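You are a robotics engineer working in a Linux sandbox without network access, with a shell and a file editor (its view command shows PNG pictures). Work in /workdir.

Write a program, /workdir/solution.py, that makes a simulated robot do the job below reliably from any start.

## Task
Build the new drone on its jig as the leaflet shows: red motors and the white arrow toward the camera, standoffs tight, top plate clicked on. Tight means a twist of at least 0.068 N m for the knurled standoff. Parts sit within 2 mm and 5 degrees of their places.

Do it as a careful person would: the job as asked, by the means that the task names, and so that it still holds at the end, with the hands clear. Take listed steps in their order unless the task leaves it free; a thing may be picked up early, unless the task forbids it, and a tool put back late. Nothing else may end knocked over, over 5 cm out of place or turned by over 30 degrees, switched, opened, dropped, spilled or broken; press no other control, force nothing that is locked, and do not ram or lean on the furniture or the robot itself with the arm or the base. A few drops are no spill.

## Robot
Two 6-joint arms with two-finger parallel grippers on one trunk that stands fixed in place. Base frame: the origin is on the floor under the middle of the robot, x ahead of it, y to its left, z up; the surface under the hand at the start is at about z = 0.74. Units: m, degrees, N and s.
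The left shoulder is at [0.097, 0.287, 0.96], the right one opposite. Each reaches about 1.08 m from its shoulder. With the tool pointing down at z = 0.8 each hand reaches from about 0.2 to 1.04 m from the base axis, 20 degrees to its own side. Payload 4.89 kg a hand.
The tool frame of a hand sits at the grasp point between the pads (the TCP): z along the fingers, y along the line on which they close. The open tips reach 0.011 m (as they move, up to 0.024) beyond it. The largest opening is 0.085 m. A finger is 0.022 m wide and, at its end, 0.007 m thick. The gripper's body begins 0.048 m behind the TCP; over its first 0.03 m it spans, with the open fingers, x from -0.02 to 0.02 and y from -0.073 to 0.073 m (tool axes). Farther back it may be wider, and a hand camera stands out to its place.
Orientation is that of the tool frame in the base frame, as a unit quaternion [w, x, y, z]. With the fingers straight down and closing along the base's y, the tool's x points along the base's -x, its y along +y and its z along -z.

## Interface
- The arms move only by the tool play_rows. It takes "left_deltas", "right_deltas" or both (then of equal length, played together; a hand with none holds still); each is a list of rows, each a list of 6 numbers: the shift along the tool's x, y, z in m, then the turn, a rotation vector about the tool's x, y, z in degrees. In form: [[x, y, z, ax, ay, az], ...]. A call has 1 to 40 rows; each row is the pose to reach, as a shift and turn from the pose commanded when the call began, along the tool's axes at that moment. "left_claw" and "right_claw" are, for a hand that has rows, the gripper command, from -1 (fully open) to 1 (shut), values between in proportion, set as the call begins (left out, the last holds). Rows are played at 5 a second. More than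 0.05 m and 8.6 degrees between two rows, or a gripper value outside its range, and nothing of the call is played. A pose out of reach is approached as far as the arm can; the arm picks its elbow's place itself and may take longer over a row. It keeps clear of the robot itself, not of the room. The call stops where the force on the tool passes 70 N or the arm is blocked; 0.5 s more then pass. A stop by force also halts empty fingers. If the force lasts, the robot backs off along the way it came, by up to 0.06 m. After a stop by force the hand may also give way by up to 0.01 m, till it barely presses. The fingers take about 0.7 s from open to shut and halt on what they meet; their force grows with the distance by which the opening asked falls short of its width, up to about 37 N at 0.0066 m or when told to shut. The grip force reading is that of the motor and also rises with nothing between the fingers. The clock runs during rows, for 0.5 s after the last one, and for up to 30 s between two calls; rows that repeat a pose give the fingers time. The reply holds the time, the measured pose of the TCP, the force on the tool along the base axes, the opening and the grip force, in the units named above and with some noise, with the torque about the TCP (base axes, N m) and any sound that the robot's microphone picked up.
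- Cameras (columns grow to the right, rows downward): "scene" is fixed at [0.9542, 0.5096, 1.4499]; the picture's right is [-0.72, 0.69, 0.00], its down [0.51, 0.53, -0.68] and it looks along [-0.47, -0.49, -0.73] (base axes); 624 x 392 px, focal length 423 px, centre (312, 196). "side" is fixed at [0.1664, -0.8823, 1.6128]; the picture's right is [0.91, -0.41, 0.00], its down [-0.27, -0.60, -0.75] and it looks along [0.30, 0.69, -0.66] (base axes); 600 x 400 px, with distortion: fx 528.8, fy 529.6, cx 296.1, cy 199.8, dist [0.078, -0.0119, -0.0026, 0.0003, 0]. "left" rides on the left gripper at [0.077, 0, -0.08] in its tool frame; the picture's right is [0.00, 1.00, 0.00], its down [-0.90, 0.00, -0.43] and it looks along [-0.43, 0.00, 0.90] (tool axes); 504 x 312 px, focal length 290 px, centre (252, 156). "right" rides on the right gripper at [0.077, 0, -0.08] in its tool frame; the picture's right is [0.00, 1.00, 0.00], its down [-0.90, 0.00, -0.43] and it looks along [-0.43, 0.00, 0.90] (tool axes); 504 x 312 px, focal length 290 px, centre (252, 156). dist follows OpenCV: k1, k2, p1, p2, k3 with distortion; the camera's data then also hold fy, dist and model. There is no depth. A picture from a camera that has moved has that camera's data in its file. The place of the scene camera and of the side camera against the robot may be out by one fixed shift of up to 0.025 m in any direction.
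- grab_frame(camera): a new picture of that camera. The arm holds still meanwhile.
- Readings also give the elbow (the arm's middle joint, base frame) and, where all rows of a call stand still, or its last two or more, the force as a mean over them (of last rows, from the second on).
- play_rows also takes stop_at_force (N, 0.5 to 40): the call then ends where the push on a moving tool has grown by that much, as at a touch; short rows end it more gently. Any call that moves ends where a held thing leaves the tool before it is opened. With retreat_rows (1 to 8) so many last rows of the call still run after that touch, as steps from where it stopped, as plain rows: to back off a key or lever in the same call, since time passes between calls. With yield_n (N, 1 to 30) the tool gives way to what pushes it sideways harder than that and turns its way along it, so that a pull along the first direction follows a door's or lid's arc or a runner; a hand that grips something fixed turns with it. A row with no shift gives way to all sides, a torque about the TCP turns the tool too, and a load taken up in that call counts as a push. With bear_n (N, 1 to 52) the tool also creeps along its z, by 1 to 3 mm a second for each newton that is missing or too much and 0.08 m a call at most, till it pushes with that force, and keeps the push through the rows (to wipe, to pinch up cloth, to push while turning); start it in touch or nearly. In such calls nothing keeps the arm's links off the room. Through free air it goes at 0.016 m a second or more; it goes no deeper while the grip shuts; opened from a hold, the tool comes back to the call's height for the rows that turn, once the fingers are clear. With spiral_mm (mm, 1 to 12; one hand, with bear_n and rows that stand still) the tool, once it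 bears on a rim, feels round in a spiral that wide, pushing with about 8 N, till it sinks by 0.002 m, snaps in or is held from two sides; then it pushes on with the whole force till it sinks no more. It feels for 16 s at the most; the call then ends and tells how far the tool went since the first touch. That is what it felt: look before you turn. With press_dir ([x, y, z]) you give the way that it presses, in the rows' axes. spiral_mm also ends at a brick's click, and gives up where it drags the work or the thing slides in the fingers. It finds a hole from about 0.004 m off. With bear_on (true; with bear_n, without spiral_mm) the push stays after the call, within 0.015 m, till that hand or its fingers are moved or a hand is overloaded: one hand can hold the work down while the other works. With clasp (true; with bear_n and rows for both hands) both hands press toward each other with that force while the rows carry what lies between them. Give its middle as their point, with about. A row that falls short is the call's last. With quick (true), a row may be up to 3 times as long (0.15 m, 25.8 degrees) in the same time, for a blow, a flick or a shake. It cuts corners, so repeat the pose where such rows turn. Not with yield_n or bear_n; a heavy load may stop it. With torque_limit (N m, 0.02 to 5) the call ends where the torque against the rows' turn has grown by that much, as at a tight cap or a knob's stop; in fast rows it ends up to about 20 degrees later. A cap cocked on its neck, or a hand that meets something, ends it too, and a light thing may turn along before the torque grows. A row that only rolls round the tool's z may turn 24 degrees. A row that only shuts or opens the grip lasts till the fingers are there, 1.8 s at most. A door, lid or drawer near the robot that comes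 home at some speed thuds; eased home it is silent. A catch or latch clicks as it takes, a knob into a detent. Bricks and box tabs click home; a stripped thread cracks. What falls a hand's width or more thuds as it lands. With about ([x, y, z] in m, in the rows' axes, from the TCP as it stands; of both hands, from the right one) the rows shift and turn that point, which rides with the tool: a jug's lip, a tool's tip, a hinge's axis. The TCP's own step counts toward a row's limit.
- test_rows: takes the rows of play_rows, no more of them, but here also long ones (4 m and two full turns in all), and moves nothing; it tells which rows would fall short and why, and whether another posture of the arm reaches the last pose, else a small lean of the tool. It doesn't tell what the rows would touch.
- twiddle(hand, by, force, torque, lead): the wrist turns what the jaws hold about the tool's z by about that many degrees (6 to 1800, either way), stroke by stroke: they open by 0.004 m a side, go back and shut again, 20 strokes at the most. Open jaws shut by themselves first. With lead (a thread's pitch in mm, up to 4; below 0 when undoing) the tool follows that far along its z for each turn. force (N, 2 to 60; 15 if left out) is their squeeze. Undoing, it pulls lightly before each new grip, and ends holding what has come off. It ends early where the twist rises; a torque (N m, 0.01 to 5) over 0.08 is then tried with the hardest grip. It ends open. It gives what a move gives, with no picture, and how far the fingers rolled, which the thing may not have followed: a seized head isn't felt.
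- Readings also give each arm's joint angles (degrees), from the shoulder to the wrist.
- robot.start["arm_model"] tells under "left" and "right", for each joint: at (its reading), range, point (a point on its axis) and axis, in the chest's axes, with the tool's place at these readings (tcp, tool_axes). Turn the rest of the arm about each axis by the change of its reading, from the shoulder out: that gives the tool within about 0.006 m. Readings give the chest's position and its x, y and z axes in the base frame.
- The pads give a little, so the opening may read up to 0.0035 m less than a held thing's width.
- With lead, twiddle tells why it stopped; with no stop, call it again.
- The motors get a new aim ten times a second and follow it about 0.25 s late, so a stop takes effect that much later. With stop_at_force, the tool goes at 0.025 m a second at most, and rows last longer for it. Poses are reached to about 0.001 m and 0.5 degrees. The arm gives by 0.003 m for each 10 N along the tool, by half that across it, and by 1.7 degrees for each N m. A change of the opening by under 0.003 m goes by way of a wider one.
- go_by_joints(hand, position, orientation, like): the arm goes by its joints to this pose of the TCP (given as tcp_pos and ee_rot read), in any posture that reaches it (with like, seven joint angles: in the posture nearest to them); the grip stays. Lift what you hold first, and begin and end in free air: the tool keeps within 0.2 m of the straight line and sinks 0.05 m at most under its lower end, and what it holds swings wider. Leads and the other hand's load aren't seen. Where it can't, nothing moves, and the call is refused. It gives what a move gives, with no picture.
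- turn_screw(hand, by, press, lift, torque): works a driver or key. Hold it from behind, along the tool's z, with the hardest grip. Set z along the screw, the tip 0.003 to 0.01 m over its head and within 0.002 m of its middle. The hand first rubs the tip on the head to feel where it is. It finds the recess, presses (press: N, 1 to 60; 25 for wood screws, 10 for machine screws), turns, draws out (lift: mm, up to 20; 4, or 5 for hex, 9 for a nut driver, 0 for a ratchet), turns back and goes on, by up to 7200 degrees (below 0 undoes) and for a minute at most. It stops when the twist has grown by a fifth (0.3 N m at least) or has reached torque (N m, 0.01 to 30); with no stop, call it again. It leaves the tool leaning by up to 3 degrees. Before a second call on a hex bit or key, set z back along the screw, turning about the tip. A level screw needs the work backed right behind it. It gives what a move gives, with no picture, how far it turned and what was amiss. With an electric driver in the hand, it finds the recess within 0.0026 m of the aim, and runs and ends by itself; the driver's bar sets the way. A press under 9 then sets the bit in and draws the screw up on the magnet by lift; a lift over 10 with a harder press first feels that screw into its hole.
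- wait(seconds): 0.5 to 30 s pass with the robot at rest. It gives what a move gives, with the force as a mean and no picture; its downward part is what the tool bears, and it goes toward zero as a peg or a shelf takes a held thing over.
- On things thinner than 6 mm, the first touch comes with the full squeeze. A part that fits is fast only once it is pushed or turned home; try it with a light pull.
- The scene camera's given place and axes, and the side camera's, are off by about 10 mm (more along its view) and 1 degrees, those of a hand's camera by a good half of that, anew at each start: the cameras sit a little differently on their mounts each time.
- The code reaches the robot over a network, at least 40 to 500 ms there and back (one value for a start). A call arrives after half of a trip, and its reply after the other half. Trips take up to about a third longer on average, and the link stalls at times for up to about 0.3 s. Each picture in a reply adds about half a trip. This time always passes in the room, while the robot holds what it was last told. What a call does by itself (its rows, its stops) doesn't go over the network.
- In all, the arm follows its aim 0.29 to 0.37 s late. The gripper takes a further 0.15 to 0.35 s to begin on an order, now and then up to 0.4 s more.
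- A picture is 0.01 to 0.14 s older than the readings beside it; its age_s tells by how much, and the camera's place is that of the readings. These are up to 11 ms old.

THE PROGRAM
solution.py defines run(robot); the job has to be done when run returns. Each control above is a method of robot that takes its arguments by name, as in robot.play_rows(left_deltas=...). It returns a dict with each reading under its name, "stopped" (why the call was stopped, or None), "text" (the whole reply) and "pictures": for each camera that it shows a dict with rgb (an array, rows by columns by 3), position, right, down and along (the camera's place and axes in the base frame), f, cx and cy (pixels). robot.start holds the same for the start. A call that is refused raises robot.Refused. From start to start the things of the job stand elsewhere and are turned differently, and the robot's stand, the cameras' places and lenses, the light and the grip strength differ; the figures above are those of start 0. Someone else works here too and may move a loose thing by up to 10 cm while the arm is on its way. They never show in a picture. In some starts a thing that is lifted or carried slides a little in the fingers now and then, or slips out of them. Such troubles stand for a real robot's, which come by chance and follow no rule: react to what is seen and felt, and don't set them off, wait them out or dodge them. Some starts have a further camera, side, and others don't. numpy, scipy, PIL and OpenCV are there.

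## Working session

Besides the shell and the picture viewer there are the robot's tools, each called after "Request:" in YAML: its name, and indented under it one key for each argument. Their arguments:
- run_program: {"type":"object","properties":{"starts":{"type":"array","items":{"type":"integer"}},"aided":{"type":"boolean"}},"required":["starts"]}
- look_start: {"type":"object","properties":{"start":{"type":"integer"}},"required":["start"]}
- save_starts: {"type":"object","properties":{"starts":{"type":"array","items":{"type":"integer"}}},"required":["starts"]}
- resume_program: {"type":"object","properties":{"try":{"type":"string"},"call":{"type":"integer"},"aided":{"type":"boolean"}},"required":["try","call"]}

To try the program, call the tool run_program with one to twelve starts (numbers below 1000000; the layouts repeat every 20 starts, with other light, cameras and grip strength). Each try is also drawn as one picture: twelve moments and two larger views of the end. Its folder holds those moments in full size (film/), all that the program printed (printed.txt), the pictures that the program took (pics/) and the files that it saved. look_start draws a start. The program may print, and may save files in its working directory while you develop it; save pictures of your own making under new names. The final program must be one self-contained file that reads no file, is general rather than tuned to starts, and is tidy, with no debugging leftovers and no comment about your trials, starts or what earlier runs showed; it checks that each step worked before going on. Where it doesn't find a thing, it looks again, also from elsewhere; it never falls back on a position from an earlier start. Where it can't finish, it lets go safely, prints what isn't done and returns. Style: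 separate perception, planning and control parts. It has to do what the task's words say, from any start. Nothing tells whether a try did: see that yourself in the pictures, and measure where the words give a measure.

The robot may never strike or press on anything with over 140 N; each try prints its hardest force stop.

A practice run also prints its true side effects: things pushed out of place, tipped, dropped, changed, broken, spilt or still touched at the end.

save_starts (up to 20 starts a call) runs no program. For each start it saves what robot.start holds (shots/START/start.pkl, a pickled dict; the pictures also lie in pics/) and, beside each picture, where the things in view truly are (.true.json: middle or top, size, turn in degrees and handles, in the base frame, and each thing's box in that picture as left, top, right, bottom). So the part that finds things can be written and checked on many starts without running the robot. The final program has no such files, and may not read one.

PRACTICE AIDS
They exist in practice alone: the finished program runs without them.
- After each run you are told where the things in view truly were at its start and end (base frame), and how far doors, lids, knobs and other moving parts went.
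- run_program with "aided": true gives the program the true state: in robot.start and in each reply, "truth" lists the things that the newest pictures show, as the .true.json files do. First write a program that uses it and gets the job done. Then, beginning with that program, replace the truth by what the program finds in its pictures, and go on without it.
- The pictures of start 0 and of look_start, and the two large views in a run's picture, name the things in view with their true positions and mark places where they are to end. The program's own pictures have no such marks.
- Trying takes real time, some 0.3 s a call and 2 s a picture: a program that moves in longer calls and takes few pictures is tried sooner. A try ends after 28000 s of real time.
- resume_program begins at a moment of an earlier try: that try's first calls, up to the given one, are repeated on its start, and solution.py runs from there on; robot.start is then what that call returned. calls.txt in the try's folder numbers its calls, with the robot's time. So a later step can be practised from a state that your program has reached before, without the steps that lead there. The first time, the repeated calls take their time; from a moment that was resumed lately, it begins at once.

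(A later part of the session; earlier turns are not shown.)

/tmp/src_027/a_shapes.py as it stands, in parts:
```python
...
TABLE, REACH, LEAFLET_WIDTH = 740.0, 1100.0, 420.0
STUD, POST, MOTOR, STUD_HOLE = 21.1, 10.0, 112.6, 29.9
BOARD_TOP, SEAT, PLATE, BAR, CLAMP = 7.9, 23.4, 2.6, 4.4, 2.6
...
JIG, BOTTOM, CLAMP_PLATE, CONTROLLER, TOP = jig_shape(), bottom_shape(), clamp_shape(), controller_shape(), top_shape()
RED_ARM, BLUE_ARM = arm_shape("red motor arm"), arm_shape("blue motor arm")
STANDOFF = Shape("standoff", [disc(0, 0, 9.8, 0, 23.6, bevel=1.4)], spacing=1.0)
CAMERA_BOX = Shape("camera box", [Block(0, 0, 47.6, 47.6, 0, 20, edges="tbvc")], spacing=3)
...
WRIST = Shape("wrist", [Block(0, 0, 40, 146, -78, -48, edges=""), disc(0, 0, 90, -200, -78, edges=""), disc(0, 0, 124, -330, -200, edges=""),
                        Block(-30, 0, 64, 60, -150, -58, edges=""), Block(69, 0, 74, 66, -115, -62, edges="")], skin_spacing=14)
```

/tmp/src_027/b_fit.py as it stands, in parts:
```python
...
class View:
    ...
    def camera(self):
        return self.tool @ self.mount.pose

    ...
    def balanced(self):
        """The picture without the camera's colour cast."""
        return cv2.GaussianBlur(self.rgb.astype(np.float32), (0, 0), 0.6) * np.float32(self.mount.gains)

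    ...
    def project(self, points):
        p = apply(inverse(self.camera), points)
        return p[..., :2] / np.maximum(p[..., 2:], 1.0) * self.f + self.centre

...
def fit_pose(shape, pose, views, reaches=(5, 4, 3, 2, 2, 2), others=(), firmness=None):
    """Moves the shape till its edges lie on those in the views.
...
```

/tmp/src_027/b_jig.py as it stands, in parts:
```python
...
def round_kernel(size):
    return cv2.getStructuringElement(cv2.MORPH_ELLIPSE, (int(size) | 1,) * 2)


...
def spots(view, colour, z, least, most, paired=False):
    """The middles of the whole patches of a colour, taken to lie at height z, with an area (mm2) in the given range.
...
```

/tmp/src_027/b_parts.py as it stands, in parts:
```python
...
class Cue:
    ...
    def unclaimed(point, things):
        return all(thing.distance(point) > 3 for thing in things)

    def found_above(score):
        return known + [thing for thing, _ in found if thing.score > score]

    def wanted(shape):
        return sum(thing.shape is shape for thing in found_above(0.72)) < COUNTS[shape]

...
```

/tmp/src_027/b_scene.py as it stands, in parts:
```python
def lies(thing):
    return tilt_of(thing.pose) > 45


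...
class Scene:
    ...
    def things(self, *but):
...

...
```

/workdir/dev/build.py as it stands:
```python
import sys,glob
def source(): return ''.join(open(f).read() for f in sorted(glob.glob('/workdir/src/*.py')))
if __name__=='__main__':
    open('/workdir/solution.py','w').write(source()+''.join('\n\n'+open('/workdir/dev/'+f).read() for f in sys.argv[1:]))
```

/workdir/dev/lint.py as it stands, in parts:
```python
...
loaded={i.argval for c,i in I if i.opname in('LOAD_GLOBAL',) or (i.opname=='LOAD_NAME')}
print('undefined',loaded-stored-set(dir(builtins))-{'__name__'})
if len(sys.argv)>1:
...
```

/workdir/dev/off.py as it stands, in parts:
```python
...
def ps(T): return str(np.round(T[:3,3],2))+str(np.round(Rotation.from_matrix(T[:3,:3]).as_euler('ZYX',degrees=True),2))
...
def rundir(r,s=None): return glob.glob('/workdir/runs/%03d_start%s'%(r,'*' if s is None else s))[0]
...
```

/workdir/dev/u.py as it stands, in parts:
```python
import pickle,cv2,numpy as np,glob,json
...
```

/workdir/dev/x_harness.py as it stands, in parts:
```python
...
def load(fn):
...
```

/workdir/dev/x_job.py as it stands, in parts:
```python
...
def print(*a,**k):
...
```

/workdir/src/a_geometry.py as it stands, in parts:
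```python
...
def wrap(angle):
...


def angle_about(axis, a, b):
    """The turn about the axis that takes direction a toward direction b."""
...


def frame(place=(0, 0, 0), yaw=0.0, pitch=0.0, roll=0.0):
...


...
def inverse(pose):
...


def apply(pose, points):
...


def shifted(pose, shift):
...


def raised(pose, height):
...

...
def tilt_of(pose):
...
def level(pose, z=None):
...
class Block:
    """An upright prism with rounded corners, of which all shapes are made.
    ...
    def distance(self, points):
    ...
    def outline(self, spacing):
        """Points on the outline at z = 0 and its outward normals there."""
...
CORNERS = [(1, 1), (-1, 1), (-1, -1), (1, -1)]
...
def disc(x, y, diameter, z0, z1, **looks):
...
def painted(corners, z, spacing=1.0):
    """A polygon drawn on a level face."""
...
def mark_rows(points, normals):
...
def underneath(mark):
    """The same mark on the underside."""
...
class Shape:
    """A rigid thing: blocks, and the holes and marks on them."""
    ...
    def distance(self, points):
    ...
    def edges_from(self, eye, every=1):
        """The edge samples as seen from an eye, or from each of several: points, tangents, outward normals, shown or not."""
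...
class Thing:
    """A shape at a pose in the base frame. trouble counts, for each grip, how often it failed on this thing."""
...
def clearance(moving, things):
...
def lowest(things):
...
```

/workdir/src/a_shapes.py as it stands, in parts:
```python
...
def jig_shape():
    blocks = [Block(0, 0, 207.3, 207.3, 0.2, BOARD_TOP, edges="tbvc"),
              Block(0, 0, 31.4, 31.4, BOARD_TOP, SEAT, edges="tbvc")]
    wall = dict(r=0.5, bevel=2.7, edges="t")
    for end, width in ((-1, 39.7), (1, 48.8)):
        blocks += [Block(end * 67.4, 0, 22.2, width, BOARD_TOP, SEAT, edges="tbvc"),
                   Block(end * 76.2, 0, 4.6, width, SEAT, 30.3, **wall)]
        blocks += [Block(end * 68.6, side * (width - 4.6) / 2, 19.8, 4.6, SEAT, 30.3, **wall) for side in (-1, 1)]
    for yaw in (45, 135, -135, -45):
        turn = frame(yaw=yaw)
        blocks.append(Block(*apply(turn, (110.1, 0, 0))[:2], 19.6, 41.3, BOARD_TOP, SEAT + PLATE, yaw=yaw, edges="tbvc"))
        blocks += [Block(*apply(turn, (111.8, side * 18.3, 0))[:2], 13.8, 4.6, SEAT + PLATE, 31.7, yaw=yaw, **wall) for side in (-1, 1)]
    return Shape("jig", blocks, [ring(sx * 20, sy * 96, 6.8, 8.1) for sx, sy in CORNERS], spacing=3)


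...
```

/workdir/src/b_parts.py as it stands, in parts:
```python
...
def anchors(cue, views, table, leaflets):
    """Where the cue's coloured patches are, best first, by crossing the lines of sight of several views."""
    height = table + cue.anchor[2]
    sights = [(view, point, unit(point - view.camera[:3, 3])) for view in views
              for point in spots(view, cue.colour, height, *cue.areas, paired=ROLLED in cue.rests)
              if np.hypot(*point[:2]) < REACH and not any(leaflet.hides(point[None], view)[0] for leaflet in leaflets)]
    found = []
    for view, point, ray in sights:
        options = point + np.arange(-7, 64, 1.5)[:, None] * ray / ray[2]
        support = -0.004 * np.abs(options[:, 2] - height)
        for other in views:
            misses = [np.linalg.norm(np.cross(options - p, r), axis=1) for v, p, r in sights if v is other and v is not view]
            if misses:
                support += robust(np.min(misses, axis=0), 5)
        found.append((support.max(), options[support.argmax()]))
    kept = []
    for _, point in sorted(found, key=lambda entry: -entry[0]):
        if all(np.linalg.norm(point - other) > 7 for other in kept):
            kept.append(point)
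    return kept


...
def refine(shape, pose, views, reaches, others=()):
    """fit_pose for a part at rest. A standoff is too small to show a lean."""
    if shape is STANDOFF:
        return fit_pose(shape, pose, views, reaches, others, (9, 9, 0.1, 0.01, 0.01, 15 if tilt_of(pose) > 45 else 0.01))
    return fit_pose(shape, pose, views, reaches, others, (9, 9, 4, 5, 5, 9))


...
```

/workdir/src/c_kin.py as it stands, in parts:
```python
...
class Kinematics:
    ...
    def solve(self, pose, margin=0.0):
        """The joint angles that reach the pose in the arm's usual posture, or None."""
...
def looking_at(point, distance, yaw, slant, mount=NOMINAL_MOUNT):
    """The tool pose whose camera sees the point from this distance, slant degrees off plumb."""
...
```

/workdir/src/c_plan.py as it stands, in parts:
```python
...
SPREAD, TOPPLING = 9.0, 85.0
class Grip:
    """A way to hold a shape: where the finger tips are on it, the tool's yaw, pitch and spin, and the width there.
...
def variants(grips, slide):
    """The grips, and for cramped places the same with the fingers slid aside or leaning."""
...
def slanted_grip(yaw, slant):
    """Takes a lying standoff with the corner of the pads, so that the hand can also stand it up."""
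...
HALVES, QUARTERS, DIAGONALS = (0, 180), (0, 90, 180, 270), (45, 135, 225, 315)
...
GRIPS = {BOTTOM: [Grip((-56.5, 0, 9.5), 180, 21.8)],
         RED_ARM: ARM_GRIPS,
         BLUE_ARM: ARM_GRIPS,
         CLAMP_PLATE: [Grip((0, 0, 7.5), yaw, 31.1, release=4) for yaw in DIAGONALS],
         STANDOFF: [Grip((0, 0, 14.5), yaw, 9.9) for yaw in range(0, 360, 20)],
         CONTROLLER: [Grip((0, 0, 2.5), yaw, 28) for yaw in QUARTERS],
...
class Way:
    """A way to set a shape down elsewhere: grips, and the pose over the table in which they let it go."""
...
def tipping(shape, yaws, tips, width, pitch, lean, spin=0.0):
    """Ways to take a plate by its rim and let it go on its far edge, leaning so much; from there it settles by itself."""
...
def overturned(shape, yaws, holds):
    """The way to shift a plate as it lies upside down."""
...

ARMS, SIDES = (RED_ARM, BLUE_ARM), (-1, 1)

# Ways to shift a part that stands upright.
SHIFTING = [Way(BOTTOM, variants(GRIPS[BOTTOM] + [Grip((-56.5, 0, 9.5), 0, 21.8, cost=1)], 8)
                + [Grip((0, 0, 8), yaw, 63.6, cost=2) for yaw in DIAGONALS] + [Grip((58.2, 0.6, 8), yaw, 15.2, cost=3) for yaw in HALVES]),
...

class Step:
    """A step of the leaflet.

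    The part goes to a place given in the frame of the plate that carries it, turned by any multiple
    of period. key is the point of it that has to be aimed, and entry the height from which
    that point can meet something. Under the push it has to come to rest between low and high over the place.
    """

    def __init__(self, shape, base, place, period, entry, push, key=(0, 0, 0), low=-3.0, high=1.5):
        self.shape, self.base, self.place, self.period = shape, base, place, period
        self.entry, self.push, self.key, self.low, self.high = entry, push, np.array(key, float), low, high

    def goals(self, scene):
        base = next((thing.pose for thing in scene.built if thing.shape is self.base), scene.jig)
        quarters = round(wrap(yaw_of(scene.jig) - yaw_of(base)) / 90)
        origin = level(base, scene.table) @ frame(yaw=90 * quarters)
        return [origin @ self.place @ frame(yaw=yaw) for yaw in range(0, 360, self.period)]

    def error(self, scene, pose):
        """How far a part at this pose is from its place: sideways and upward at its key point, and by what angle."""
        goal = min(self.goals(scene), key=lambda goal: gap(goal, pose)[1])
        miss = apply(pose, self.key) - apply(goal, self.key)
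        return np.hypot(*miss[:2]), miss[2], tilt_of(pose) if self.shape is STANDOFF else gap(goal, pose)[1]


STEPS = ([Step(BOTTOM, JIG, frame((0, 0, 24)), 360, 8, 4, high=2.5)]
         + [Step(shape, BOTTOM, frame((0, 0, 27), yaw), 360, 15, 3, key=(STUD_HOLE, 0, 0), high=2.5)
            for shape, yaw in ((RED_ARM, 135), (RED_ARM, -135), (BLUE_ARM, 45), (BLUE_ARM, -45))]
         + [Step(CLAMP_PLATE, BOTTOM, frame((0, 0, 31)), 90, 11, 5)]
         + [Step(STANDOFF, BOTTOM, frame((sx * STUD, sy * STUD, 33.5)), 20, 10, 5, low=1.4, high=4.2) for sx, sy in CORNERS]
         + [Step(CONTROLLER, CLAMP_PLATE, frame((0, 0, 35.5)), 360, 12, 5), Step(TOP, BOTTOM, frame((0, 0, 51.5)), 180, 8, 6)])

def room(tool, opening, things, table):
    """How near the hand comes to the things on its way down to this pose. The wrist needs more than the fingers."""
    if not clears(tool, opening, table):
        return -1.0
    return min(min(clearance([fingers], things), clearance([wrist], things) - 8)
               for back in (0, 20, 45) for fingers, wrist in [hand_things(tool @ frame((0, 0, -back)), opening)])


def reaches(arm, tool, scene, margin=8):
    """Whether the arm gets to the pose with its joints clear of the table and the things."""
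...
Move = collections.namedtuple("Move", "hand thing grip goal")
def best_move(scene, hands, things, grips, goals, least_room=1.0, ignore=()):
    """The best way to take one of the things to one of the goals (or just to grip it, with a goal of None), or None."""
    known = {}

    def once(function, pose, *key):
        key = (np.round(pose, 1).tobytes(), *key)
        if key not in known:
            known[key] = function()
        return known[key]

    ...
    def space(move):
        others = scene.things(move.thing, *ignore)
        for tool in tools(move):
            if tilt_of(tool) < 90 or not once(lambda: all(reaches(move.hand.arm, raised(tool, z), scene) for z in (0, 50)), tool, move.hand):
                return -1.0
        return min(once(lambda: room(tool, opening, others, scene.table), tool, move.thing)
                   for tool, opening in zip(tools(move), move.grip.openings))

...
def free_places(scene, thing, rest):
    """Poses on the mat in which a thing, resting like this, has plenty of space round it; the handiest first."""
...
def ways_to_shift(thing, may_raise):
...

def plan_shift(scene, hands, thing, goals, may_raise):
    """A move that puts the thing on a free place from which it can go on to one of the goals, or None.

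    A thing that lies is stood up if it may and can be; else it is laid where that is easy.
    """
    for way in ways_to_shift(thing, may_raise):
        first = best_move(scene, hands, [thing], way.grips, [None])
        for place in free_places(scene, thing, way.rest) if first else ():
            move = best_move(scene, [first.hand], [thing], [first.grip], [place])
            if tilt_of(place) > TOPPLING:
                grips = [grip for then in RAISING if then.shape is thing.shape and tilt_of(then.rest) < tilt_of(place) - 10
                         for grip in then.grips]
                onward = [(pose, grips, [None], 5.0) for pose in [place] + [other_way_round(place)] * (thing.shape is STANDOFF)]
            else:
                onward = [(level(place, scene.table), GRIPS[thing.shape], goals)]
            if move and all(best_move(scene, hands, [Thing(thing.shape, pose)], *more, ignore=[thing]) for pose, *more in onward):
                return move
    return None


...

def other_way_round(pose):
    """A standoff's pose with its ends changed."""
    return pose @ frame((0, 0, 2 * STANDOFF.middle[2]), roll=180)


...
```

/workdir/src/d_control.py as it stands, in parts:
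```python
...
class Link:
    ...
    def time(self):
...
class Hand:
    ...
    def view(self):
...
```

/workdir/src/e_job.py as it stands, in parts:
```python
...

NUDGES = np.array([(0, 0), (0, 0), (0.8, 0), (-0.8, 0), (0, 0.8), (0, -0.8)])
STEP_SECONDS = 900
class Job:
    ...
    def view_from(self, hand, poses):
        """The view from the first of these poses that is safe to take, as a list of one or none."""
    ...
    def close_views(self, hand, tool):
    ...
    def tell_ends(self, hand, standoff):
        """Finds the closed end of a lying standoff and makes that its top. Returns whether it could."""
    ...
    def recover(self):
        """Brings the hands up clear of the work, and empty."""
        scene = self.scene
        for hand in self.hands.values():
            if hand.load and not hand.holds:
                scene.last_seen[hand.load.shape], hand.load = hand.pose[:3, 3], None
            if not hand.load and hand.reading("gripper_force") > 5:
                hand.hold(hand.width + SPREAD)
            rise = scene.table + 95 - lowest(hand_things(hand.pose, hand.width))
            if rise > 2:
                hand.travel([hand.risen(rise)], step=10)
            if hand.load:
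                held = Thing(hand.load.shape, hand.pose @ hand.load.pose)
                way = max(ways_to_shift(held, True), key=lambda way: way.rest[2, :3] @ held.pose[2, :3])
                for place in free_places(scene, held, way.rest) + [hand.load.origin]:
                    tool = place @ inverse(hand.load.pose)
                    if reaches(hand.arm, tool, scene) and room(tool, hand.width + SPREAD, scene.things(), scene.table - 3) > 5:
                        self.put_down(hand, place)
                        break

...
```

```bash
cd /workdir; grep -n "tone" src/a_geometry.py; awk 'length>120{print FILENAME":"FNR": "$0}' src/*.py
```

```text
101:    upright ones, c creases too (not only outlines). tone is the colour of its top.
104:    def __init__(self, x, y, length, width, z0, z1, r=0.0, yaw=0.0, bevel=0.0, edges="tbv", tone=None):
107:        self.z0, self.z1, self.r, self.bevel, self.edges, self.tone = z0, z1, r, bevel, edges, tone
src/a_geometry.py:160:         layers = [np.c_[layer, np.full(len(layer), z)] for z in zs for layer in [grid if z in (zs[0], zs[-1]) else grid[rim[:, 0]]]]
src/a_geometry.py:259:         """The edge samples as seen from an eye, or from each of several: points, tangents, outward normals, shown or not."""
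src/a_geometry.py:260:         core, face_a, face_b, radius, kind = (self.rows[::every, s] for s in (np.s_[:3], np.s_[3:6], np.s_[6:9], np.s_[9:10], np.s_[10:11]))
src/a_shapes.py:21:         blocks.append(Block(*apply(turn, (110.1, 0, 0))[:2], 19.6, 41.3, BOARD_TOP, SEAT + PLATE, yaw=yaw, edges="tbvc"))
src/a_shapes.py:22:         blocks += [Block(*apply(turn, (111.8, side * 18.3, 0))[:2], 13.8, 4.6, SEAT + PLATE, 31.7, yaw=yaw, **wall) for side in (-1, 1)]
src/a_shapes.py:37:               disc(MOTOR, 0, 27.6, BAR, 25, bevel=2.4, edges="tv"), disc(MOTOR, 0, 4.9, 25, 38.9, bevel=0.5, edges="tv"),
src/a_shapes.py:55:     return Shape("flight controller", blocks, [painted(arrow, 10.9), underneath(mark_rows(*blocks[1].outline(1.5)))] + holes)
src/a_shapes.py:94: WRIST = Shape("wrist", [Block(0, 0, 40, 146, -78, -48, edges=""), disc(0, 0, 90, -200, -78, edges=""), disc(0, 0, 124, -330, -200, edges=""),
src/a_shapes.py:95:                         Block(-30, 0, 64, 60, -150, -58, edges=""), Block(69, 0, 74, 66, -115, -62, edges="")], skin_spacing=14)
src/b_fit.py:69:         """For each row of points: how many of them lie on an edge along their tangent, and how many are in the picture."""
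src/b_jig.py:20:     """The pixels of a colour. The purple spacers are joined into one patch, white is white on green, plain is any bare face but wood."""
src/b_jig.py:32:         return cv2.morphologyEx(((slope < 0.04) & (blue > 0.85 * red)).astype(np.uint8), cv2.MORPH_OPEN, round_kernel(11 * per_mm))
src/b_jig.py:83:     shifts = np.array(list(itertools.product(range(-20, 21, 10), range(-20, 21, 10), (-15, 0, 15)))) @ view.camera[:3, :3].T
src/b_jig.py:182:     sides = np.array([[(x + side * LEAFLET_WIDTH / 2, y, 0) for side in (-1, 1) for y in range(15, 200, 6)] for x in middles])
src/b_parts.py:58:             misses = [np.linalg.norm(np.cross(options - p, r), axis=1) for v, p, r in sights if v is other and v is not view]
src/b_parts.py:109:         return fit_pose(shape, pose, views, reaches, others, (9, 9, 0.1, 0.01, 0.01, 15 if tilt_of(pose) > 45 else 0.01))
src/b_parts.py:165:             if wanted(cue.shape) and all(thing.distance(anchor) > 1 for thing in solid) and unclaimed(anchor, found_above(0.6)):
src/b_scene.py:9:     spots = np.array([(x, y, 1) for x, y in itertools.product(np.arange(-2, 2.1, 0.5), repeat=2) if np.hypot(x, y) < 2.4])
src/b_scene.py:13:     tones = cv2.remap(view.balanced[..., :2].sum(2), view.project(points)[None].astype(np.float32), None, cv2.INTER_LINEAR)[0]
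src/b_scene.py:42:             starts = [shifted(turned_about(self.unpinned, self.pivot, (0, lean, yaw)), (x, 0, z)) for x, z, lean, yaw in slides]
src/c_kin.py:56:         flex = np.degrees(np.arccos((span ** 2 - upper ** 2 - fore ** 2) / (2 * upper * fore))) - angle_about(side, *sides[:2])
src/c_plan.py:67:     """Ways to take a plate by its rim and let it go on its far edge, leaning so much; from there it settles by itself."""
src/c_plan.py:68:     return [Way(shape, [Grip(apply(frame(yaw=yaw), tips), yaw, width, pitch, spin=spin)], -lean, yaw=-yaw) for yaw in yaws]
src/c_plan.py:73:     return Way(shape, variants([Grip((x, 0, z), yaw, width, 180) for x, z, width in holds for yaw in yaws], 12), roll=180)
src/c_plan.py:80:                 + [Grip((0, 0, 8), yaw, 63.6, cost=2) for yaw in DIAGONALS] + [Grip((58.2, 0.6, 8), yaw, 15.2, cost=3) for yaw in HALVES]),
src/c_plan.py:86:                  + [Grip((x, 0, 0.8), yaw, 13, cost=cost) for x, cost in ((83, 6), (55, 8)) for yaw in HALVES]) for arm in ARMS]
src/c_plan.py:91:                         for y, yaw, pitch, cost in ((-3, 90, 58, 0), (-3, -90, -58, 0), (-5, 90, 76, 1))], roll=28 * side)
src/c_plan.py:93:            + tipping(BOTTOM, [0], (57, 0, 1.3), 36.2, 128, 52, 180) + tipping(BOTTOM, [180], (57, 0, 1.3), 26.2, 128, 52, 180)
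src/c_plan.py:94:            + tipping(CLAMP_PLATE, QUARTERS, (12, 0, 1.3), 56, 128, 80, 180) + tipping(TOP, HALVES, (12, 0, 8.1), 55.8, 128, 74, 180)
src/c_plan.py:95:            + tipping(CONTROLLER, QUARTERS, (0, 0, 6), 28, 62, 28) + tipping(CONTROLLER, QUARTERS, (-4, 0, 1), 28, 131, 96, 180))
src/c_plan.py:98: LYING = [Way(STANDOFF, [Grip((2.7, 0, z), 0, 9.9, -90, abs(z - 12) / 8, spin=spin) for z in (12, 6, 18, 0, 24) for spin in HALVES]
src/c_plan.py:99:              + [Grip((2.7, y, 11.8), 0, 23.6, -90, 2 + abs(y) / 8, spin=spin) for y in (0, 7, -7) for spin in (90, -90)], pitch=90),
src/c_plan.py:100:          overturned(BOTTOM, HALVES, [(0, 6, 56.2), (54, 6, 36.2), (-54, 6, 26.2)]), overturned(TOP, HALVES, [(0, 12, 55.8)]),
src/c_plan.py:105:                              for x, z, width, cost in ((MOTOR, 19.4, 38.9, 1), (77, 3.1, 6.3, 2), (50, 2.2, 4.4, 4))], 7)
src/c_plan.py:107:                  for y, z, pitch, cost in ((-5, 18, 90, 0), (-2, 22, 112, 2), (3.5, 25.5, 135, 3))], pitch=-4, roll=90 * side)
src/c_plan.py:140:          + [Step(STANDOFF, BOTTOM, frame((sx * STUD, sy * STUD, 33.5)), 20, 10, 5, low=1.4, high=4.2) for sx, sy in CORNERS]
src/c_plan.py:141:          + [Step(CONTROLLER, CLAMP_PLATE, frame((0, 0, 35.5)), 360, 12, 5), Step(TOP, BOTTOM, frame((0, 0, 51.5)), 180, 8, 6)])
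src/c_plan.py:180:         return move.grip.cost + np.abs(wrap(np.diff(yaws))) @ (1 / 120, 1 / 200)[:len(yaws) - 1] + across / 300 + move.thing.trouble[move.grip]
src/c_plan.py:185:             if tilt_of(tool) < 90 or not once(lambda: all(reaches(move.hand.arm, raised(tool, z), scene) for z in (0, 50)), tool, move.hand):
src/c_plan.py:191:     moves = [move for move in map(Move._make, itertools.product(hands, things, grips, goals)) if move.thing.trouble[move.grip] < 3]
src/c_plan.py:218:         inside = (np.abs(apply(inverse(scene.jig), spots[:, None] + outline)[..., :2] + (45, 0)) < (185, 295)).all((1, 2))
src/c_plan.py:243:                 grips = [grip for then in RAISING if then.shape is thing.shape and tilt_of(then.rest) < tilt_of(place) - 10
src/c_plan.py:245:                 onward = [(pose, grips, [None], 5.0) for pose in [place] + [other_way_round(place)] * (thing.shape is STANDOFF)]
src/c_plan.py:248:             if move and all(best_move(scene, hands, [Thing(thing.shape, pose)], *more, ignore=[thing]) for pose, *more in onward):
src/c_plan.py:258:             if any(other is not move.thing and room(tool, move.grip.width + SPREAD, [other], scene.table) < 3 for tool in tools)]
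src/d_control.py:101:             if attempt == tries or (np.linalg.norm(miss * (1, 1, 0.6)) < within + 0.08 * attempt and np.linalg.norm(turn) < 0.7):
src/d_control.py:127:         """Runs down the standoff between the open fingers, till slow strokes with the hardest grip meet the twist and more."""
src/d_control.py:133:             back = next((turn for turn in (40, 80) if all(self.arm.solve(home @ frame(yaw=end - turn), 3) is not None for end in (0, 80))), 0)
src/e_job.py:9: SWEEPS = {"right": [((x, -215, 0), 310, 0, 15) for x in (-200, -70, 60)] + [((170, -200, 0), 330, 0, 25), ((230, -130, 40), 380, 0, 50),
src/e_job.py:10:           ((230, 0, 40), 380, 0, 50), ((150, 20, 0), 330, 0, 25), ((-70, 20, 0), 310, 0, 15), ((-200, 20, 0), 310, 0, 15)],
src/e_job.py:11:           "left": [((x, 260, 0), 310, 0, 15) for x in (-200, -70, 60)] + [((170, 260, 0), 330, 0, 25), ((230, 330, 40), 380, 0, 50),
src/e_job.py:13: SLANTED_SWEEPS = {side: [((x, sign * y, 0), 300, -sign * 30, 20) for y in (130, 340) for x in (-220, -110, 0, 110)[::1 if y < 200 else -1]]
src/e_job.py:91:             views += self.view_from(hand, (looking_at(apply(self.scene.jig, place), distance + more, yaw, slant) for more in (0, 60)))
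src/e_job.py:97:             views += self.view_from(hand, (tool @ frame((x, y * share, -back)) for back in (50, 75, 110, 150) for share in (1, 0.5)))
src/e_job.py:131:             rounds = [(side, [((x + dx, y + dy, 0), 280, 0, slant) for dx, dy, slant in ((-30, -60, 5), (-30, 60, 5), (40, 0, 30))]),
src/e_job.py:208:             move = plan_shift(scene, hands, thing, goals, ends_known or (lies(thing) and self.tell_ends(move.hand, thing)))
src/e_job.py:243:         views = self.close_views(hand, next((tool for tool in tools if reaches(hand.arm, tool, self.scene, 12)), tools[0]))
src/e_job.py:291:                     if reaches(hand.arm, tool, scene) and room(tool, hand.width + SPREAD, scene.things(), scene.table - 3) > 5:
```

```bash
cd /workdir; rm -rf /tmp/src_pre; cp -r src /tmp/src_pre; cat > /tmp/tidy.py <<'EOF'
def sub(f,a,b):
    f='/workdir/src/'+f; s=open(f).read(); assert s.count(a)==1,(f,a,s.count(a)); open(f,'w').write(s.replace(a,b))
f='a_geometry.py'
sub(f," tone is the colour of its top.","")
sub(f,', edges="tbv", tone=None):',', edges="tbv"):')
sub(f,"self.edges, self.tone = z0, z1, r, bevel, edges, tone","self.edges = z0, z1, r, bevel, edges")
sub(f,'''        layers = [np.c_[layer, np.full(len(layer), z)] for z in zs for layer in [grid if z in (zs[0], zs[-1]) else grid[rim[:, 0]]]]
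        return apply(self.pose, np.vstack(layers))
''','''        layers = [grid if z in (zs[0], zs[-1]) else grid[rim[:, 0]] for z in zs]
        return apply(self.pose, np.vstack([np.c_[layer, np.full(len(layer), z)] for layer, z in zip(layers, zs)]))
''')
sub(f,'''"""The edge samples as seen from an eye, or from each of several: points, tangents, outward normals, shown or not."""
        core, face_a, face_b, radius, kind = (self.rows[::every, s] for s in (np.s_[:3], np.s_[3:6], np.s_[6:9], np.s_[9:10], np.s_[10:11]))
''','''"""The edge samples as seen from one eye or several: points, tangents, outward normals, shown or not."""
        core, face_a, face_b, radius, kind, _ = np.split(self.rows[::every], [3, 6, 9, 10, 11], axis=1)
''')
f='a_shapes.py'
sub(f,'''        turn = frame(yaw=yaw)
        blocks.append(Block(*apply(turn, (110.1, 0, 0))[:2], 19.6, 41.3, BOARD_TOP, SEAT + PLATE, yaw=yaw, edges="tbvc"))
        blocks += [Block(*apply(turn, (111.8, side * 18.3, 0))[:2], 13.8, 4.6, SEAT + PLATE, 31.7, yaw=yaw, **wall) for side in (-1, 1)]
''','''        cradle, *cheeks = apply(frame(yaw=yaw), [(110.1, 0, 0), (111.8, -18.3, 0), (111.8, 18.3, 0)])[:, :2]
        blocks.append(Block(*cradle, 19.6, 41.3, BOARD_TOP, SEAT + PLATE, yaw=yaw, edges="tbvc"))
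        blocks += [Block(*cheek, 13.8, 4.6, SEAT + PLATE, 31.7, yaw=yaw, **wall) for cheek in cheeks]
''')
sub(f,'''              disc(MOTOR, 0, 27.6, BAR, 25, bevel=2.4, edges="tv"), disc(MOTOR, 0, 4.9, 25, 38.9, bevel=0.5, edges="tv"),
''','''              disc(MOTOR, 0, 27.6, BAR, 25, bevel=2.4, edges="tv"),
              disc(MOTOR, 0, 4.9, 25, 38.9, bevel=0.5, edges="tv"),
''')
sub(f,'''    return Shape("flight controller", blocks, [painted(arrow, 10.9), underneath(mark_rows(*blocks[1].outline(1.5)))] + holes)
''','''    rim = underneath(mark_rows(*blocks[1].outline(1.5)))
    return Shape("flight controller", blocks, [painted(arrow, 10.9), rim] + holes)
''')
sub(f,'''WRIST = Shape("wrist", [Block(0, 0, 40, 146, -78, -48, edges=""), disc(0, 0, 90, -200, -78, edges=""), disc(0, 0, 124, -330, -200, edges=""),
                        Block(-30, 0, 64, 60, -150, -58, edges=""), Block(69, 0, 74, 66, -115, -62, edges="")], skin_spacing=14)
''','''WRIST = Shape("wrist", [Block(0, 0, 40, 146, -78, -48, edges=""), disc(0, 0, 90, -200, -78, edges=""),
                        disc(0, 0, 124, -330, -200, edges=""), Block(-30, 0, 64, 60, -150, -58, edges=""),
                        Block(69, 0, 74, 66, -115, -62, edges="")], skin_spacing=14)
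''')
f='b_fit.py'
sub(f,"For each row of points: how many of them lie on an edge along their tangent, and how many are in the picture.","For each row of points: how many lie on an edge along their tangent, and how many are in the picture.")
f='b_jig.py'
sub(f,'''    """The pixels of a colour. The purple spacers are joined into one patch, white is white on green, plain is any bare face but wood."""
''','''    """The pixels of a colour.

    The purple spacers are joined into one patch, white is white on green, and plain is any bare face but wood.
    """
''')
sub(f,'''        return cv2.morphologyEx(((slope < 0.04) & (blue > 0.85 * red)).astype(np.uint8), cv2.MORPH_OPEN, round_kernel(11 * per_mm))
''','''        bare = (slope < 0.04) & (blue > 0.85 * red)
        return cv2.morphologyEx(bare.astype(np.uint8), cv2.MORPH_OPEN, round_kernel(11 * per_mm))
''')
sub(f,'''    shifts = np.array(list(itertools.product(range(-20, 21, 10), range(-20, 21, 10), (-15, 0, 15)))) @ view.camera[:3, :3].T
''','''    across = range(-20, 21, 10)
    shifts = np.array(list(itertools.product(across, across, (-15, 0, 15)))) @ view.camera[:3, :3].T
''')
sub(f,'''    sides = np.array([[(x + side * LEAFLET_WIDTH / 2, y, 0) for side in (-1, 1) for y in range(15, 200, 6)] for x in middles])
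''','''    sides = np.array([[(x + side * LEAFLET_WIDTH / 2, y, 0) for side in (-1, 1) for y in range(15, 200, 6)]
                      for x in middles])
''')
f='b_parts.py'
sub(f,'''        for other in views:
            misses = [np.linalg.norm(np.cross(options - p, r), axis=1) for v, p, r in sights if v is other and v is not view]
            if misses:
''','''        for other in views:
            misses = [np.linalg.norm(np.cross(options - p, r), axis=1) for v, p, r in sights if v is other]
            if misses and other is not view:
''')
sub(f,'''    if shape is STANDOFF:
        return fit_pose(shape, pose, views, reaches, others, (9, 9, 0.1, 0.01, 0.01, 15 if tilt_of(pose) > 45 else 0.01))
    return fit_pose(shape, pose, views, reaches, others, (9, 9, 4, 5, 5, 9))
''','''    firmness = (9, 9, 0.1, 0.01, 0.01, 15 if tilt_of(pose) > 45 else 0.01) if shape is STANDOFF else (9, 9, 4, 5, 5, 9)
    return fit_pose(shape, pose, views, reaches, others, firmness)
''')
sub(f,'''            if wanted(cue.shape) and all(thing.distance(anchor) > 1 for thing in solid) and unclaimed(anchor, found_above(0.6)):
''','''            in_the_open = all(thing.distance(anchor) > 1 for thing in solid)
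            if wanted(cue.shape) and in_the_open and unclaimed(anchor, found_above(0.6)):
''')
f='b_scene.py'
sub(f,'''    spots = np.array([(x, y, 1) for x, y in itertools.product(np.arange(-2, 2.1, 0.5), repeat=2) if np.hypot(x, y) < 2.4])
    points = apply(pose, spots * (1, 1, end))
''','''    across = np.arange(-2, 2.1, 0.5)
    grid = np.array([(x, y, 1) for x in across for y in across if np.hypot(x, y) < 2.4])
    points = apply(pose, grid * (1, 1, end))
''')
sub(f,'''    tones = cv2.remap(view.balanced[..., :2].sum(2), view.project(points)[None].astype(np.float32), None, cv2.INTER_LINEAR)[0]
    return np.std(tones - spots @ np.linalg.lstsq(spots, tones, rcond=None)[0]) / max(tones.mean(), 1)
''','''    pixels = view.project(points)[None].astype(np.float32)
    tones = cv2.remap(view.balanced[..., :2].sum(2), pixels, None, cv2.INTER_LINEAR)[0]
    return np.std(tones - grid @ np.linalg.lstsq(grid, tones, rcond=None)[0]) / max(tones.mean(), 1)
''')
sub(f,'''(x, 0, z)) for x, z, lean, yaw in slides]
''','''(x, 0, z))
                      for x, z, lean, yaw in slides]
''')
f='c_kin.py'
sub(f,'''        flex = np.degrees(np.arccos((span ** 2 - upper ** 2 - fore ** 2) / (2 * upper * fore))) - angle_about(side, *sides[:2])
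''','''        bent = np.degrees(np.arccos((span ** 2 - upper ** 2 - fore ** 2) / (2 * upper * fore)))
        flex = bent - angle_about(side, *sides[:2])
''')
f='c_plan.py'
sub(f,'''    """Ways to take a plate by its rim and let it go on its far edge, leaning so much; from there it settles by itself."""
    return [Way(shape, [Grip(apply(frame(yaw=yaw), tips), yaw, width, pitch, spin=spin)], -lean, yaw=-yaw) for yaw in yaws]
''','''    """Ways to take a plate by its rim and let it go on its far edge, leaning so much; it then settles by itself."""
    return [Way(shape, [Grip(apply(frame(yaw=yaw), tips), yaw, width, pitch, spin=spin)], -lean, yaw=-yaw)
            for yaw in yaws]
''')
sub(f,'''    return Way(shape, variants([Grip((x, 0, z), yaw, width, 180) for x, z, width in holds for yaw in yaws], 12), roll=180)
''','''    grips = [Grip((x, 0, z), yaw, width, 180) for x, z, width in holds for yaw in yaws]
    return Way(shape, variants(grips, 12), roll=180)
''')
s=open('/workdir/src/c_plan.py').read()
a=s.index('ARMS, SIDES = '); b=s.index('class Step:')
s=s[:a]+'''def standing_arm(shape):
    """The way to shift an upright arm, by its motor or else by its bar."""
    by_motor = [Grip((MOTOR, 0, 11), yaw, 27.6) for yaw in range(0, 360, 30)]
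    by_bar = [Grip((x, 0, 0.8), yaw, 13, cost=cost) for x, cost in ((83, 6), (55, 8)) for yaw in HALVES]
    return Way(shape, variants(by_motor, 6) + by_bar)


def rolled_arm(shape, side):
    """The way to stand up an arm that has rolled onto this side."""
    holds = ((-3, 90, 58, 0), (-3, -90, -58, 0), (-5, 90, 76, 1))
    grips = [Grip((MOTOR, side * y, 18), side * yaw, 27.6, pitch, cost) for y, yaw, pitch, cost in holds]
    return Way(shape, grips, roll=28 * side)


def lying_arm(shape, side):
    """The way to shift an arm as it lies on this side."""
    lengthwise = [Grip((x, side * -7, z), side * 90, width, 90, cost, spin=spin) for spin in (90, -90)
                  for x, z, width, cost in ((MOTOR, 19.4, 38.9, 1), (77, 3.1, 6.3, 2), (50, 2.2, 4.4, 4))]
    crosswise = [Grip((MOTOR, side * y, z), side * 90, 27.6, pitch, cost, spin=spin) for spin in HALVES
                 for y, z, pitch, cost in ((-5, 18, 90, 0), (-2, 22, 112, 2), (3.5, 25.5, 135, 3))]
    return Way(shape, variants(lengthwise, 7) + crosswise, pitch=-4, roll=90 * side)


def lying_standoff():
    """The way to shift a standoff as it lies, by its side or by its ends."""
    by_side = [Grip((2.7, 0, z), 0, 9.9, -90, abs(z - 12) / 8, spin=spin)
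               for z in (12, 6, 18, 0, 24) for spin in HALVES]
    by_ends = [Grip((2.7, y, 11.8), 0, 23.6, -90, 2 + abs(y) / 8, spin=spin) for y in (0, 7, -7) for spin in (90, -90)]
    return Way(STANDOFF, by_side + by_ends, pitch=90)


ARMS, SIDES = (RED_ARM, BLUE_ARM), (-1, 1)

# Ways to shift a part that stands upright.
SHIFTING = [Way(BOTTOM, variants(GRIPS[BOTTOM] + [Grip((-56.5, 0, 9.5), 0, 21.8, cost=1)], 8)
                + [Grip((0, 0, 8), yaw, 63.6, cost=2) for yaw in DIAGONALS]
                + [Grip((58.2, 0.6, 8), yaw, 15.2, cost=3) for yaw in HALVES]),
            Way(CLAMP_PLATE, variants(GRIPS[CLAMP_PLATE], 6)),
            Way(STANDOFF, variants(GRIPS[STANDOFF], 7)),
            Way(CONTROLLER, variants(GRIPS[CONTROLLER], 12)),
            Way(TOP, variants(GRIPS[TOP] + [Grip((0, 0, 11), yaw, 30, cost=1) for yaw in (90, 270)], 10)),
            *(standing_arm(arm) for arm in ARMS)]

# Ways to stand up a part that lies on its side or its back. The controller gets from its back to its edge first.
RAISING = [Way(STANDOFF, [slanted_grip(0, 40), slanted_grip(180, 57)], pitch=7),
           *(rolled_arm(arm, side) for arm in ARMS for side in SIDES),
           *tipping(BOTTOM, [0], (57, 0, 1.3), 36.2, 128, 52, 180),
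           *tipping(BOTTOM, [180], (57, 0, 1.3), 26.2, 128, 52, 180),
           *tipping(CLAMP_PLATE, QUARTERS, (12, 0, 1.3), 56, 128, 80, 180),
           *tipping(TOP, HALVES, (12, 0, 8.1), 55.8, 128, 74, 180),
           *tipping(CONTROLLER, QUARTERS, (0, 0, 6), 28, 62, 28),
           *tipping(CONTROLLER, QUARTERS, (-4, 0, 1), 28, 131, 96, 180)]

# Ways to shift a part as it lies, to a place where it can be stood up.
LYING = [lying_standoff(),
         overturned(BOTTOM, HALVES, [(0, 6, 56.2), (54, 6, 36.2), (-54, 6, 26.2)]),
         overturned(TOP, HALVES, [(0, 12, 55.8)]),
         overturned(CLAMP_PLATE, QUARTERS, [(0, 6, 56)]),
         overturned(CONTROLLER, QUARTERS, [(0, 6, 28)]),
         *(way for width, spin in ((28, 0), (28, 180), (10.9, 90), (10.9, -90))
           for way in tipping(CONTROLLER, QUARTERS, (0, 0, 5.5), width, 90, 90, spin)),
         *(lying_arm(arm, side) for arm in ARMS for side in SIDES)]


'''+s[b:]
a=s.index('STEPS = ('); b=s.index('def room(')
s=s[:a]+'''STEPS = [Step(BOTTOM, JIG, frame((0, 0, 24)), 360, 8, 4, high=2.5),
         *(Step(shape, BOTTOM, frame((0, 0, 27), yaw), 360, 15, 3, key=(STUD_HOLE, 0, 0), high=2.5)
           for shape, yaw in ((RED_ARM, 135), (RED_ARM, -135), (BLUE_ARM, 45), (BLUE_ARM, -45))),
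         Step(CLAMP_PLATE, BOTTOM, frame((0, 0, 31)), 90, 11, 5),
         *(Step(STANDOFF, BOTTOM, frame((sx * STUD, sy * STUD, 33.5)), 20, 10, 5, low=1.4, high=4.2)
           for sx, sy in CORNERS),
         Step(CONTROLLER, CLAMP_PLATE, frame((0, 0, 35.5)), 360, 12, 5),
         Step(TOP, BOTTOM, frame((0, 0, 51.5)), 180, 8, 6)]


'''+s[b:]
open('/workdir/src/c_plan.py','w').write(s)
sub(f,'''        return move.grip.cost + np.abs(wrap(np.diff(yaws))) @ (1 / 120, 1 / 200)[:len(yaws) - 1] + across / 300 + move.thing.trouble[move.grip]
''','''        turning = np.abs(wrap(np.diff(yaws))) @ (1 / 120, 1 / 200)[:len(yaws) - 1]
        return move.grip.cost + turning + across / 300 + move.thing.trouble[move.grip]

    def in_reach(hand, tool):
        return tilt_of(tool) >= 90 and all(reaches(hand.arm, raised(tool, z), scene) for z in (0, 50))
''')
sub(f,'''        for tool in tools(move):
            if tilt_of(tool) < 90 or not once(lambda: all(reaches(move.hand.arm, raised(tool, z), scene) for z in (0, 50)), tool, move.hand):
                return -1.0
''','''        if not all(once(lambda: in_reach(move.hand, tool), tool, move.hand) for tool in tools(move)):
            return -1.0
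''')
sub(f,'''    moves = [move for move in map(Move._make, itertools.product(hands, things, grips, goals)) if move.thing.trouble[move.grip] < 3]
    for move in sorted(moves, key=effort):
''','''    moves = map(Move._make, itertools.product(hands, things, grips, goals))
    for move in sorted((move for move in moves if move.thing.trouble[move.grip] < 3), key=effort):
''')
sub(f,'''"""The best way to take one of the things to one of the goals (or just to grip it, with a goal of None), or None."""''',
      '''"""The best way to take one of the things to one of the goals (to just grip it, with a goal of None), or None."""''')
sub(f,'''        inside = (np.abs(apply(inverse(scene.jig), spots[:, None] + outline)[..., :2] + (45, 0)) < (185, 295)).all((1, 2))
''','''        from_the_jig = apply(inverse(scene.jig), spots[:, None] + outline)[..., :2]
        inside = (np.abs(from_the_jig + (45, 0)) < (185, 295)).all((1, 2))
''')
s=open('/workdir/src/c_plan.py').read()
a=s.index('def plan_shift('); b=s.index('def other_way_round(')
s=s[:a]+'''def leads_on(scene, hands, thing, place, goals):
    """Whether a thing that is set down at this place can be stood up there or, if it stands, be taken to a goal."""
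    shape = thing.shape
    if tilt_of(place) <= TOPPLING:
        standing = Thing(shape, level(place, scene.table))
        return bool(best_move(scene, hands, [standing], GRIPS[shape], goals, ignore=[thing]))
    ways = [way for way in RAISING if way.shape is shape and tilt_of(way.rest) < tilt_of(place) - 10]
    grips = [grip for way in ways for grip in way.grips]
    poses = [place, other_way_round(place)] if shape is STANDOFF else [place]
    return all(best_move(scene, hands, [Thing(shape, pose)], grips, [None], 5.0, [thing]) for pose in poses)


def plan_shift(scene, hands, thing, goals, may_raise):
    """A move that puts the thing on a free place from which it can go on to one of the goals, or None.

    A thing that lies is stood up if it may and can be; else it is laid where that is easy.
    """
    for way in ways_to_shift(thing, may_raise):
        first = best_move(scene, hands, [thing], way.grips, [None])
        for place in free_places(scene, thing, way.rest) if first else ():
            move = best_move(scene, [first.hand], [thing], [first.grip], [place])
            if move and leads_on(scene, hands, thing, place, goals):
                return move
    return None


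def in_the_way(scene, hands, things, goals):
    """The loose things that keep the hands from taking one of the things to a goal."""
    move = best_move(scene, hands, things, GRIPS[things[0].shape], goals, ignore=scene.loose)
    if move is None:
        return []
    tools, opening = [pose @ move.grip.pose for pose in (move.thing.pose, move.goal)], move.grip.openings[0]
    return [other for other in scene.loose
            if other is not move.thing and any(room(tool, opening, [other], scene.table) < 3 for tool in tools)]


'''+s[b:]
open('/workdir/src/c_plan.py','w').write(s)
f='d_control.py'
sub(f,'''            if attempt == tries or (np.linalg.norm(miss * (1, 1, 0.6)) < within + 0.08 * attempt and np.linalg.norm(turn) < 0.7):
''','''            there = np.linalg.norm(miss * (1, 1, 0.6)) < within + 0.08 * attempt and np.linalg.norm(turn) < 0.7
            if there or attempt == tries:
''')
sub(f,'''"""Runs down the standoff between the open fingers, till slow strokes with the hardest grip meet the twist and more."""''',
'''"""Runs down the standoff between the open fingers, till slow strokes with the hardest grip meet the twist."""''')
sub(f,'''            back = next((turn for turn in (40, 80) if all(self.arm.solve(home @ frame(yaw=end - turn), 3) is not None for end in (0, 80))), 0)
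''','''            back = next((turn for turn in (40, 80)
                         if all(self.arm.solve(home @ frame(yaw=end - turn), 3) is not None for end in (0, 80))), 0)
''')
f='e_job.py'
s=open('/workdir/src/e_job.py').read()
a=s.index('SWEEPS = {"right"'); b=s.index('NUDGES =')
s=s[:a]+'''SWEEPS = {"right": [((x, -215, 0), 310, 0, 15) for x in (-200, -70, 60)]
          + [((170, -200, 0), 330, 0, 25), ((230, -130, 40), 380, 0, 50), ((230, 0, 40), 380, 0, 50),
             ((150, 20, 0), 330, 0, 25), ((-70, 20, 0), 310, 0, 15), ((-200, 20, 0), 310, 0, 15)],
          "left": [((x, 260, 0), 310, 0, 15) for x in (-200, -70, 60)]
          + [((170, 260, 0), 330, 0, 25), ((230, 330, 40), 380, 0, 50), ((230, 200, 40), 380, 0, 50)]}
SLANTED_SWEEPS = {side: [((x, sign * y, 0), 300, -sign * 30, 20)
                         for y, xs in ((130, (-220, -110, 0, 110)), (340, (110, 0, -110, -220))) for x in xs]
                  for side, sign in (("right", -1), ("left", 1))}

'''+s[b:]
open('/workdir/src/e_job.py','w').write(s)
sub(f,'''            views += self.view_from(hand, (looking_at(apply(self.scene.jig, place), distance + more, yaw, slant) for more in (0, 60)))
''','''            poses = (looking_at(apply(self.scene.jig, place), distance + more, yaw, slant) for more in (0, 60))
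            views += self.view_from(hand, poses)
''')
sub(f,'''            views += self.view_from(hand, (tool @ frame((x, y * share, -back)) for back in (50, 75, 110, 150) for share in (1, 0.5)))
''','''            poses = (tool @ frame((x, y * share, -back)) for back in (50, 75, 110, 150) for share in (1, 0.5))
            views += self.view_from(hand, poses)
''')
sub(f,'''            rounds = [(side, [((x + dx, y + dy, 0), 280, 0, slant) for dx, dy, slant in ((-30, -60, 5), (-30, 60, 5), (40, 0, 30))]),
                      (side, [((x, y, 0), 240, yaw, 35) for yaw in (-90, 0, 90, 160)])] + rounds
''','''            over = [((x + dx, y + dy, 0), 280, 0, slant)
                    for dx, dy, slant in ((-30, -60, 5), (-30, 60, 5), (40, 0, 30))]
            around = [((x, y, 0), 240, yaw, 35) for yaw in (-90, 0, 90, 160)]
            rounds = [(side, over), (side, around)] + rounds
''')
sub(f,'''            move = plan_shift(scene, hands, thing, goals, ends_known or (lies(thing) and self.tell_ends(move.hand, thing)))
''','''            ends_known = ends_known or (lies(thing) and self.tell_ends(move.hand, thing))
            move = plan_shift(scene, hands, thing, goals, ends_known)
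''')
sub(f,'''        views = self.close_views(hand, next((tool for tool in tools if reaches(hand.arm, tool, self.scene, 12)), tools[0]))
''','''        tool = next((tool for tool in tools if reaches(hand.arm, tool, self.scene, 12)), tools[0])
        views = self.close_views(hand, tool)
''')
sub(f,'''                    tool = place @ inverse(hand.load.pose)
                    if reaches(hand.arm, tool, scene) and room(tool, hand.width + SPREAD, scene.things(), scene.table - 3) > 5:
''','''                    tool, opening = place @ inverse(hand.load.pose), hand.width + SPREAD
                    if reaches(hand.arm, tool, scene) and room(tool, opening, scene.things(), scene.table - 3) > 5:
''')
EOF
python3 /tmp/tidy.py && python3 dev/build.py && python3 dev/lint.py 1; awk 'length>120{print FILENAME":"FNR": "$0}' src/*.py
cat > /tmp/eq.py <<'EOF'
import glob,numpy as np
def mod(d):
    g={'__name__':'m'}; exec(''.join(open(f).read() for f in sorted(glob.glob(d+'/*.py'))),g); return g
A,B=mod('/tmp/src_pre'),mod('/workdir/src')
for n in 'JIG BOTTOM CLAMP_PLATE CONTROLLER TOP RED_ARM STANDOFF WRIST CAMERA_BOX'.split():
    assert np.allclose(A[n].rows,B[n].rows) and np.allclose(A[n].skin,B[n].skin),n
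    if len(A[n].rows):
      for x,y in zip(A[n].edges_from(np.array([100,30,200.])),B[n].edges_from(np.array([100,30,200.]))): assert np.allclose(x,y)
for n in ('SHIFTING','RAISING','LYING'):
    assert len(A[n])==len(B[n])
    for a,b in zip(A[n],B[n]):
        assert a.shape.name==b.shape.name and np.allclose(a.rest,b.rest) and len(a.grips)==len(b.grips)
        for g,h in zip(a.grips,b.grips): assert np.allclose(g.pose,h.pose) and (g.cost,g.openings)==(h.cost,h.openings)
for a,b in zip(A['STEPS'],B['STEPS']): assert np.allclose(a.place,b.place) and (a.shape.name,a.period,a.entry,a.push,a.low,a.high)==(b.shape.name,b.period,b.entry,b.push,b.low,b.high)
assert A['SWEEPS']==B['SWEEPS'] and A['SLANTED_SWEEPS']==B['SLANTED_SWEEPS']
print('same')
EOF
python3 /tmp/eq.py; cd dev; timeout 500 python3 t58.py 0
```

```text
undefined set()
unused {'__doc__', 'run'}
unused methods []
unused attributes set()
1997 lines; over 120: 0 over 130: 0 max 120
same
92 [('fligh', 180, 2), ('fligh', 90, 1), ('clamp', 180, 2), ('top p', 180, 1), ('botto', 180, 'loop'), ('red m', 90, 1)] 8s
94 [('fligh', 180, 2), ('fligh', 90, 1), ('clamp', 180, 1), ('top p', 180, 1), ('botto', 180, 1), ('red m', 90, 1)] 2s
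96 [('fligh', 180, 2), ('fligh', 90, 1), ('clamp', 180, 1), ('top p', 180, 2), ('botto', 180, 1), ('red m', 90, 1)] 4s
98 [('fligh', 180, 3), ('fligh', 90, 2), ('clamp', 180, 2), ('top p', 180, 2), ('botto', 180, 1), ('red m', 90, 1)] 6s
100 [('fligh', 180, 2), ('fligh', 90, 2), ('clamp', 180, 2), ('top p', 180, 1), ('botto', 180, 1), ('red m', 90, 1)] 6s
102 [('fligh', 180, 2), ('fligh', 90, 1), ('clamp', 180, 2), ('top p', 180, 1), ('botto', 180, 2), ('red m', 90, 1)] 5s
```

```bash
cd /workdir/dev; cat > t60.py <<'EOF'
from off import *
import collections
rng=np.random.default_rng(int(sys.argv[1])); tot=collections.Counter()
for r,s in [(24,s) for s in range(92,104)][int(sys.argv[1])::2]:
    f=sorted(glob.glob(rundir(r,s)+'/ck_*.pkl'),key=lambda f:int(f.split('_')[-2]))[0]; job=load(f); sc=job.scene; hands=list(job.hands.values()); out=[]; t0=time.time()
    for h in hands: h.arm.limits[-2]=(15,165)
    for shape,roll in ((CONTROLLER,180),(CLAMP_PLATE,180),(TOP,180),(BOTTOM,180),(RED_ARM,90))*3:
        t=next((t for t in sc.loose if t.shape is shape),None); goals=next(x for x in STEPS if x.shape is shape).goals(sc)
        if not t: continue
        home=t.pose
        for _ in range(200):
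            p=frame(yaw=rng.uniform(0,360))@frame(roll=roll); p=shifted(p,apply(sc.jig,(rng.uniform(-200,100),rng.uniform(-250,250),0))-apply(p,shape.middle)*(1,1,0))
            t.pose=raised(p,sc.table-lowest([Thing(shape,p)]))
            if clearance([t],sc.things(t))>2: break
        res='loop'
        for k in range(5):
            m=plan_shift(sc,hands,t,goals,True)
            if not m: res='NONE%d'%k; break
            if tilt_of(m.goal)<85: res=k+1; break
            t.pose=m.goal
        tot[shape.name,res]+=1
        if res=='loop':
            print(s,shape.name,ps(inverse(sc.jig)@t.pose))
            for way in ways_to_shift(t,True):
              for h in hands:
                first=best_move(sc,[h],[t],way.grips,[None])
                if first and tilt_of(way.rest)<85:
                    pl=free_places(sc,t,way.rest); mv=[p for p in pl if best_move(sc,[h],[t],[first.grip],[p])]
                    print('   ',h.side,len(pl),len(mv),sum(leads_on(sc,hands,t,p,goals) for p in mv))
        t.pose=home
print(sorted(tot.items(),key=str))
EOF
(timeout 550 python3 t60.py 0 > /tmp/a0 2>&1 &) ; timeout 550 python3 t60.py 1; sleep 5; cat /tmp/a0
```

```text
[(('bottom plate', 1), 11), (('bottom plate', 2), 7), (('clamp plate', 1), 10), (('clamp plate', 2), 8), (('flight controller', 2), 13), (('flight controller', 3), 5), (('red motor arm', 1), 14), (('red motor arm', 2), 4), (('top plate', 1), 6), (('top plate', 2), 12)]
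```

```bash
sleep 20; cat /tmp/a0
```

```text
92 bottom plate [ 54.7 240.   24.2][179.92   0.   180.  ]
    right 28 0 0
[(('bottom plate', 'NONE0'), 1), (('bottom plate', 'loop'), 1), (('bottom plate', 1), 13), (('bottom plate', 2), 3), (('clamp plate', 1), 5), (('clamp plate', 2), 13), (('flight controller', 2), 10), (('flight controller', 3), 8), (('red motor arm', 1), 15), (('red motor arm', 2), 3), (('top plate', 1), 9), (('top plate', 2), 9)]
```

```bash
cd /workdir; rm -rf /tmp/src_029; cp -r src /tmp/src_029; python3 dev/build.py x_harness.py x_job.py; python3 -c "import ast;ast.parse(open('solution.py').read())"
```

```text
(no output)
```

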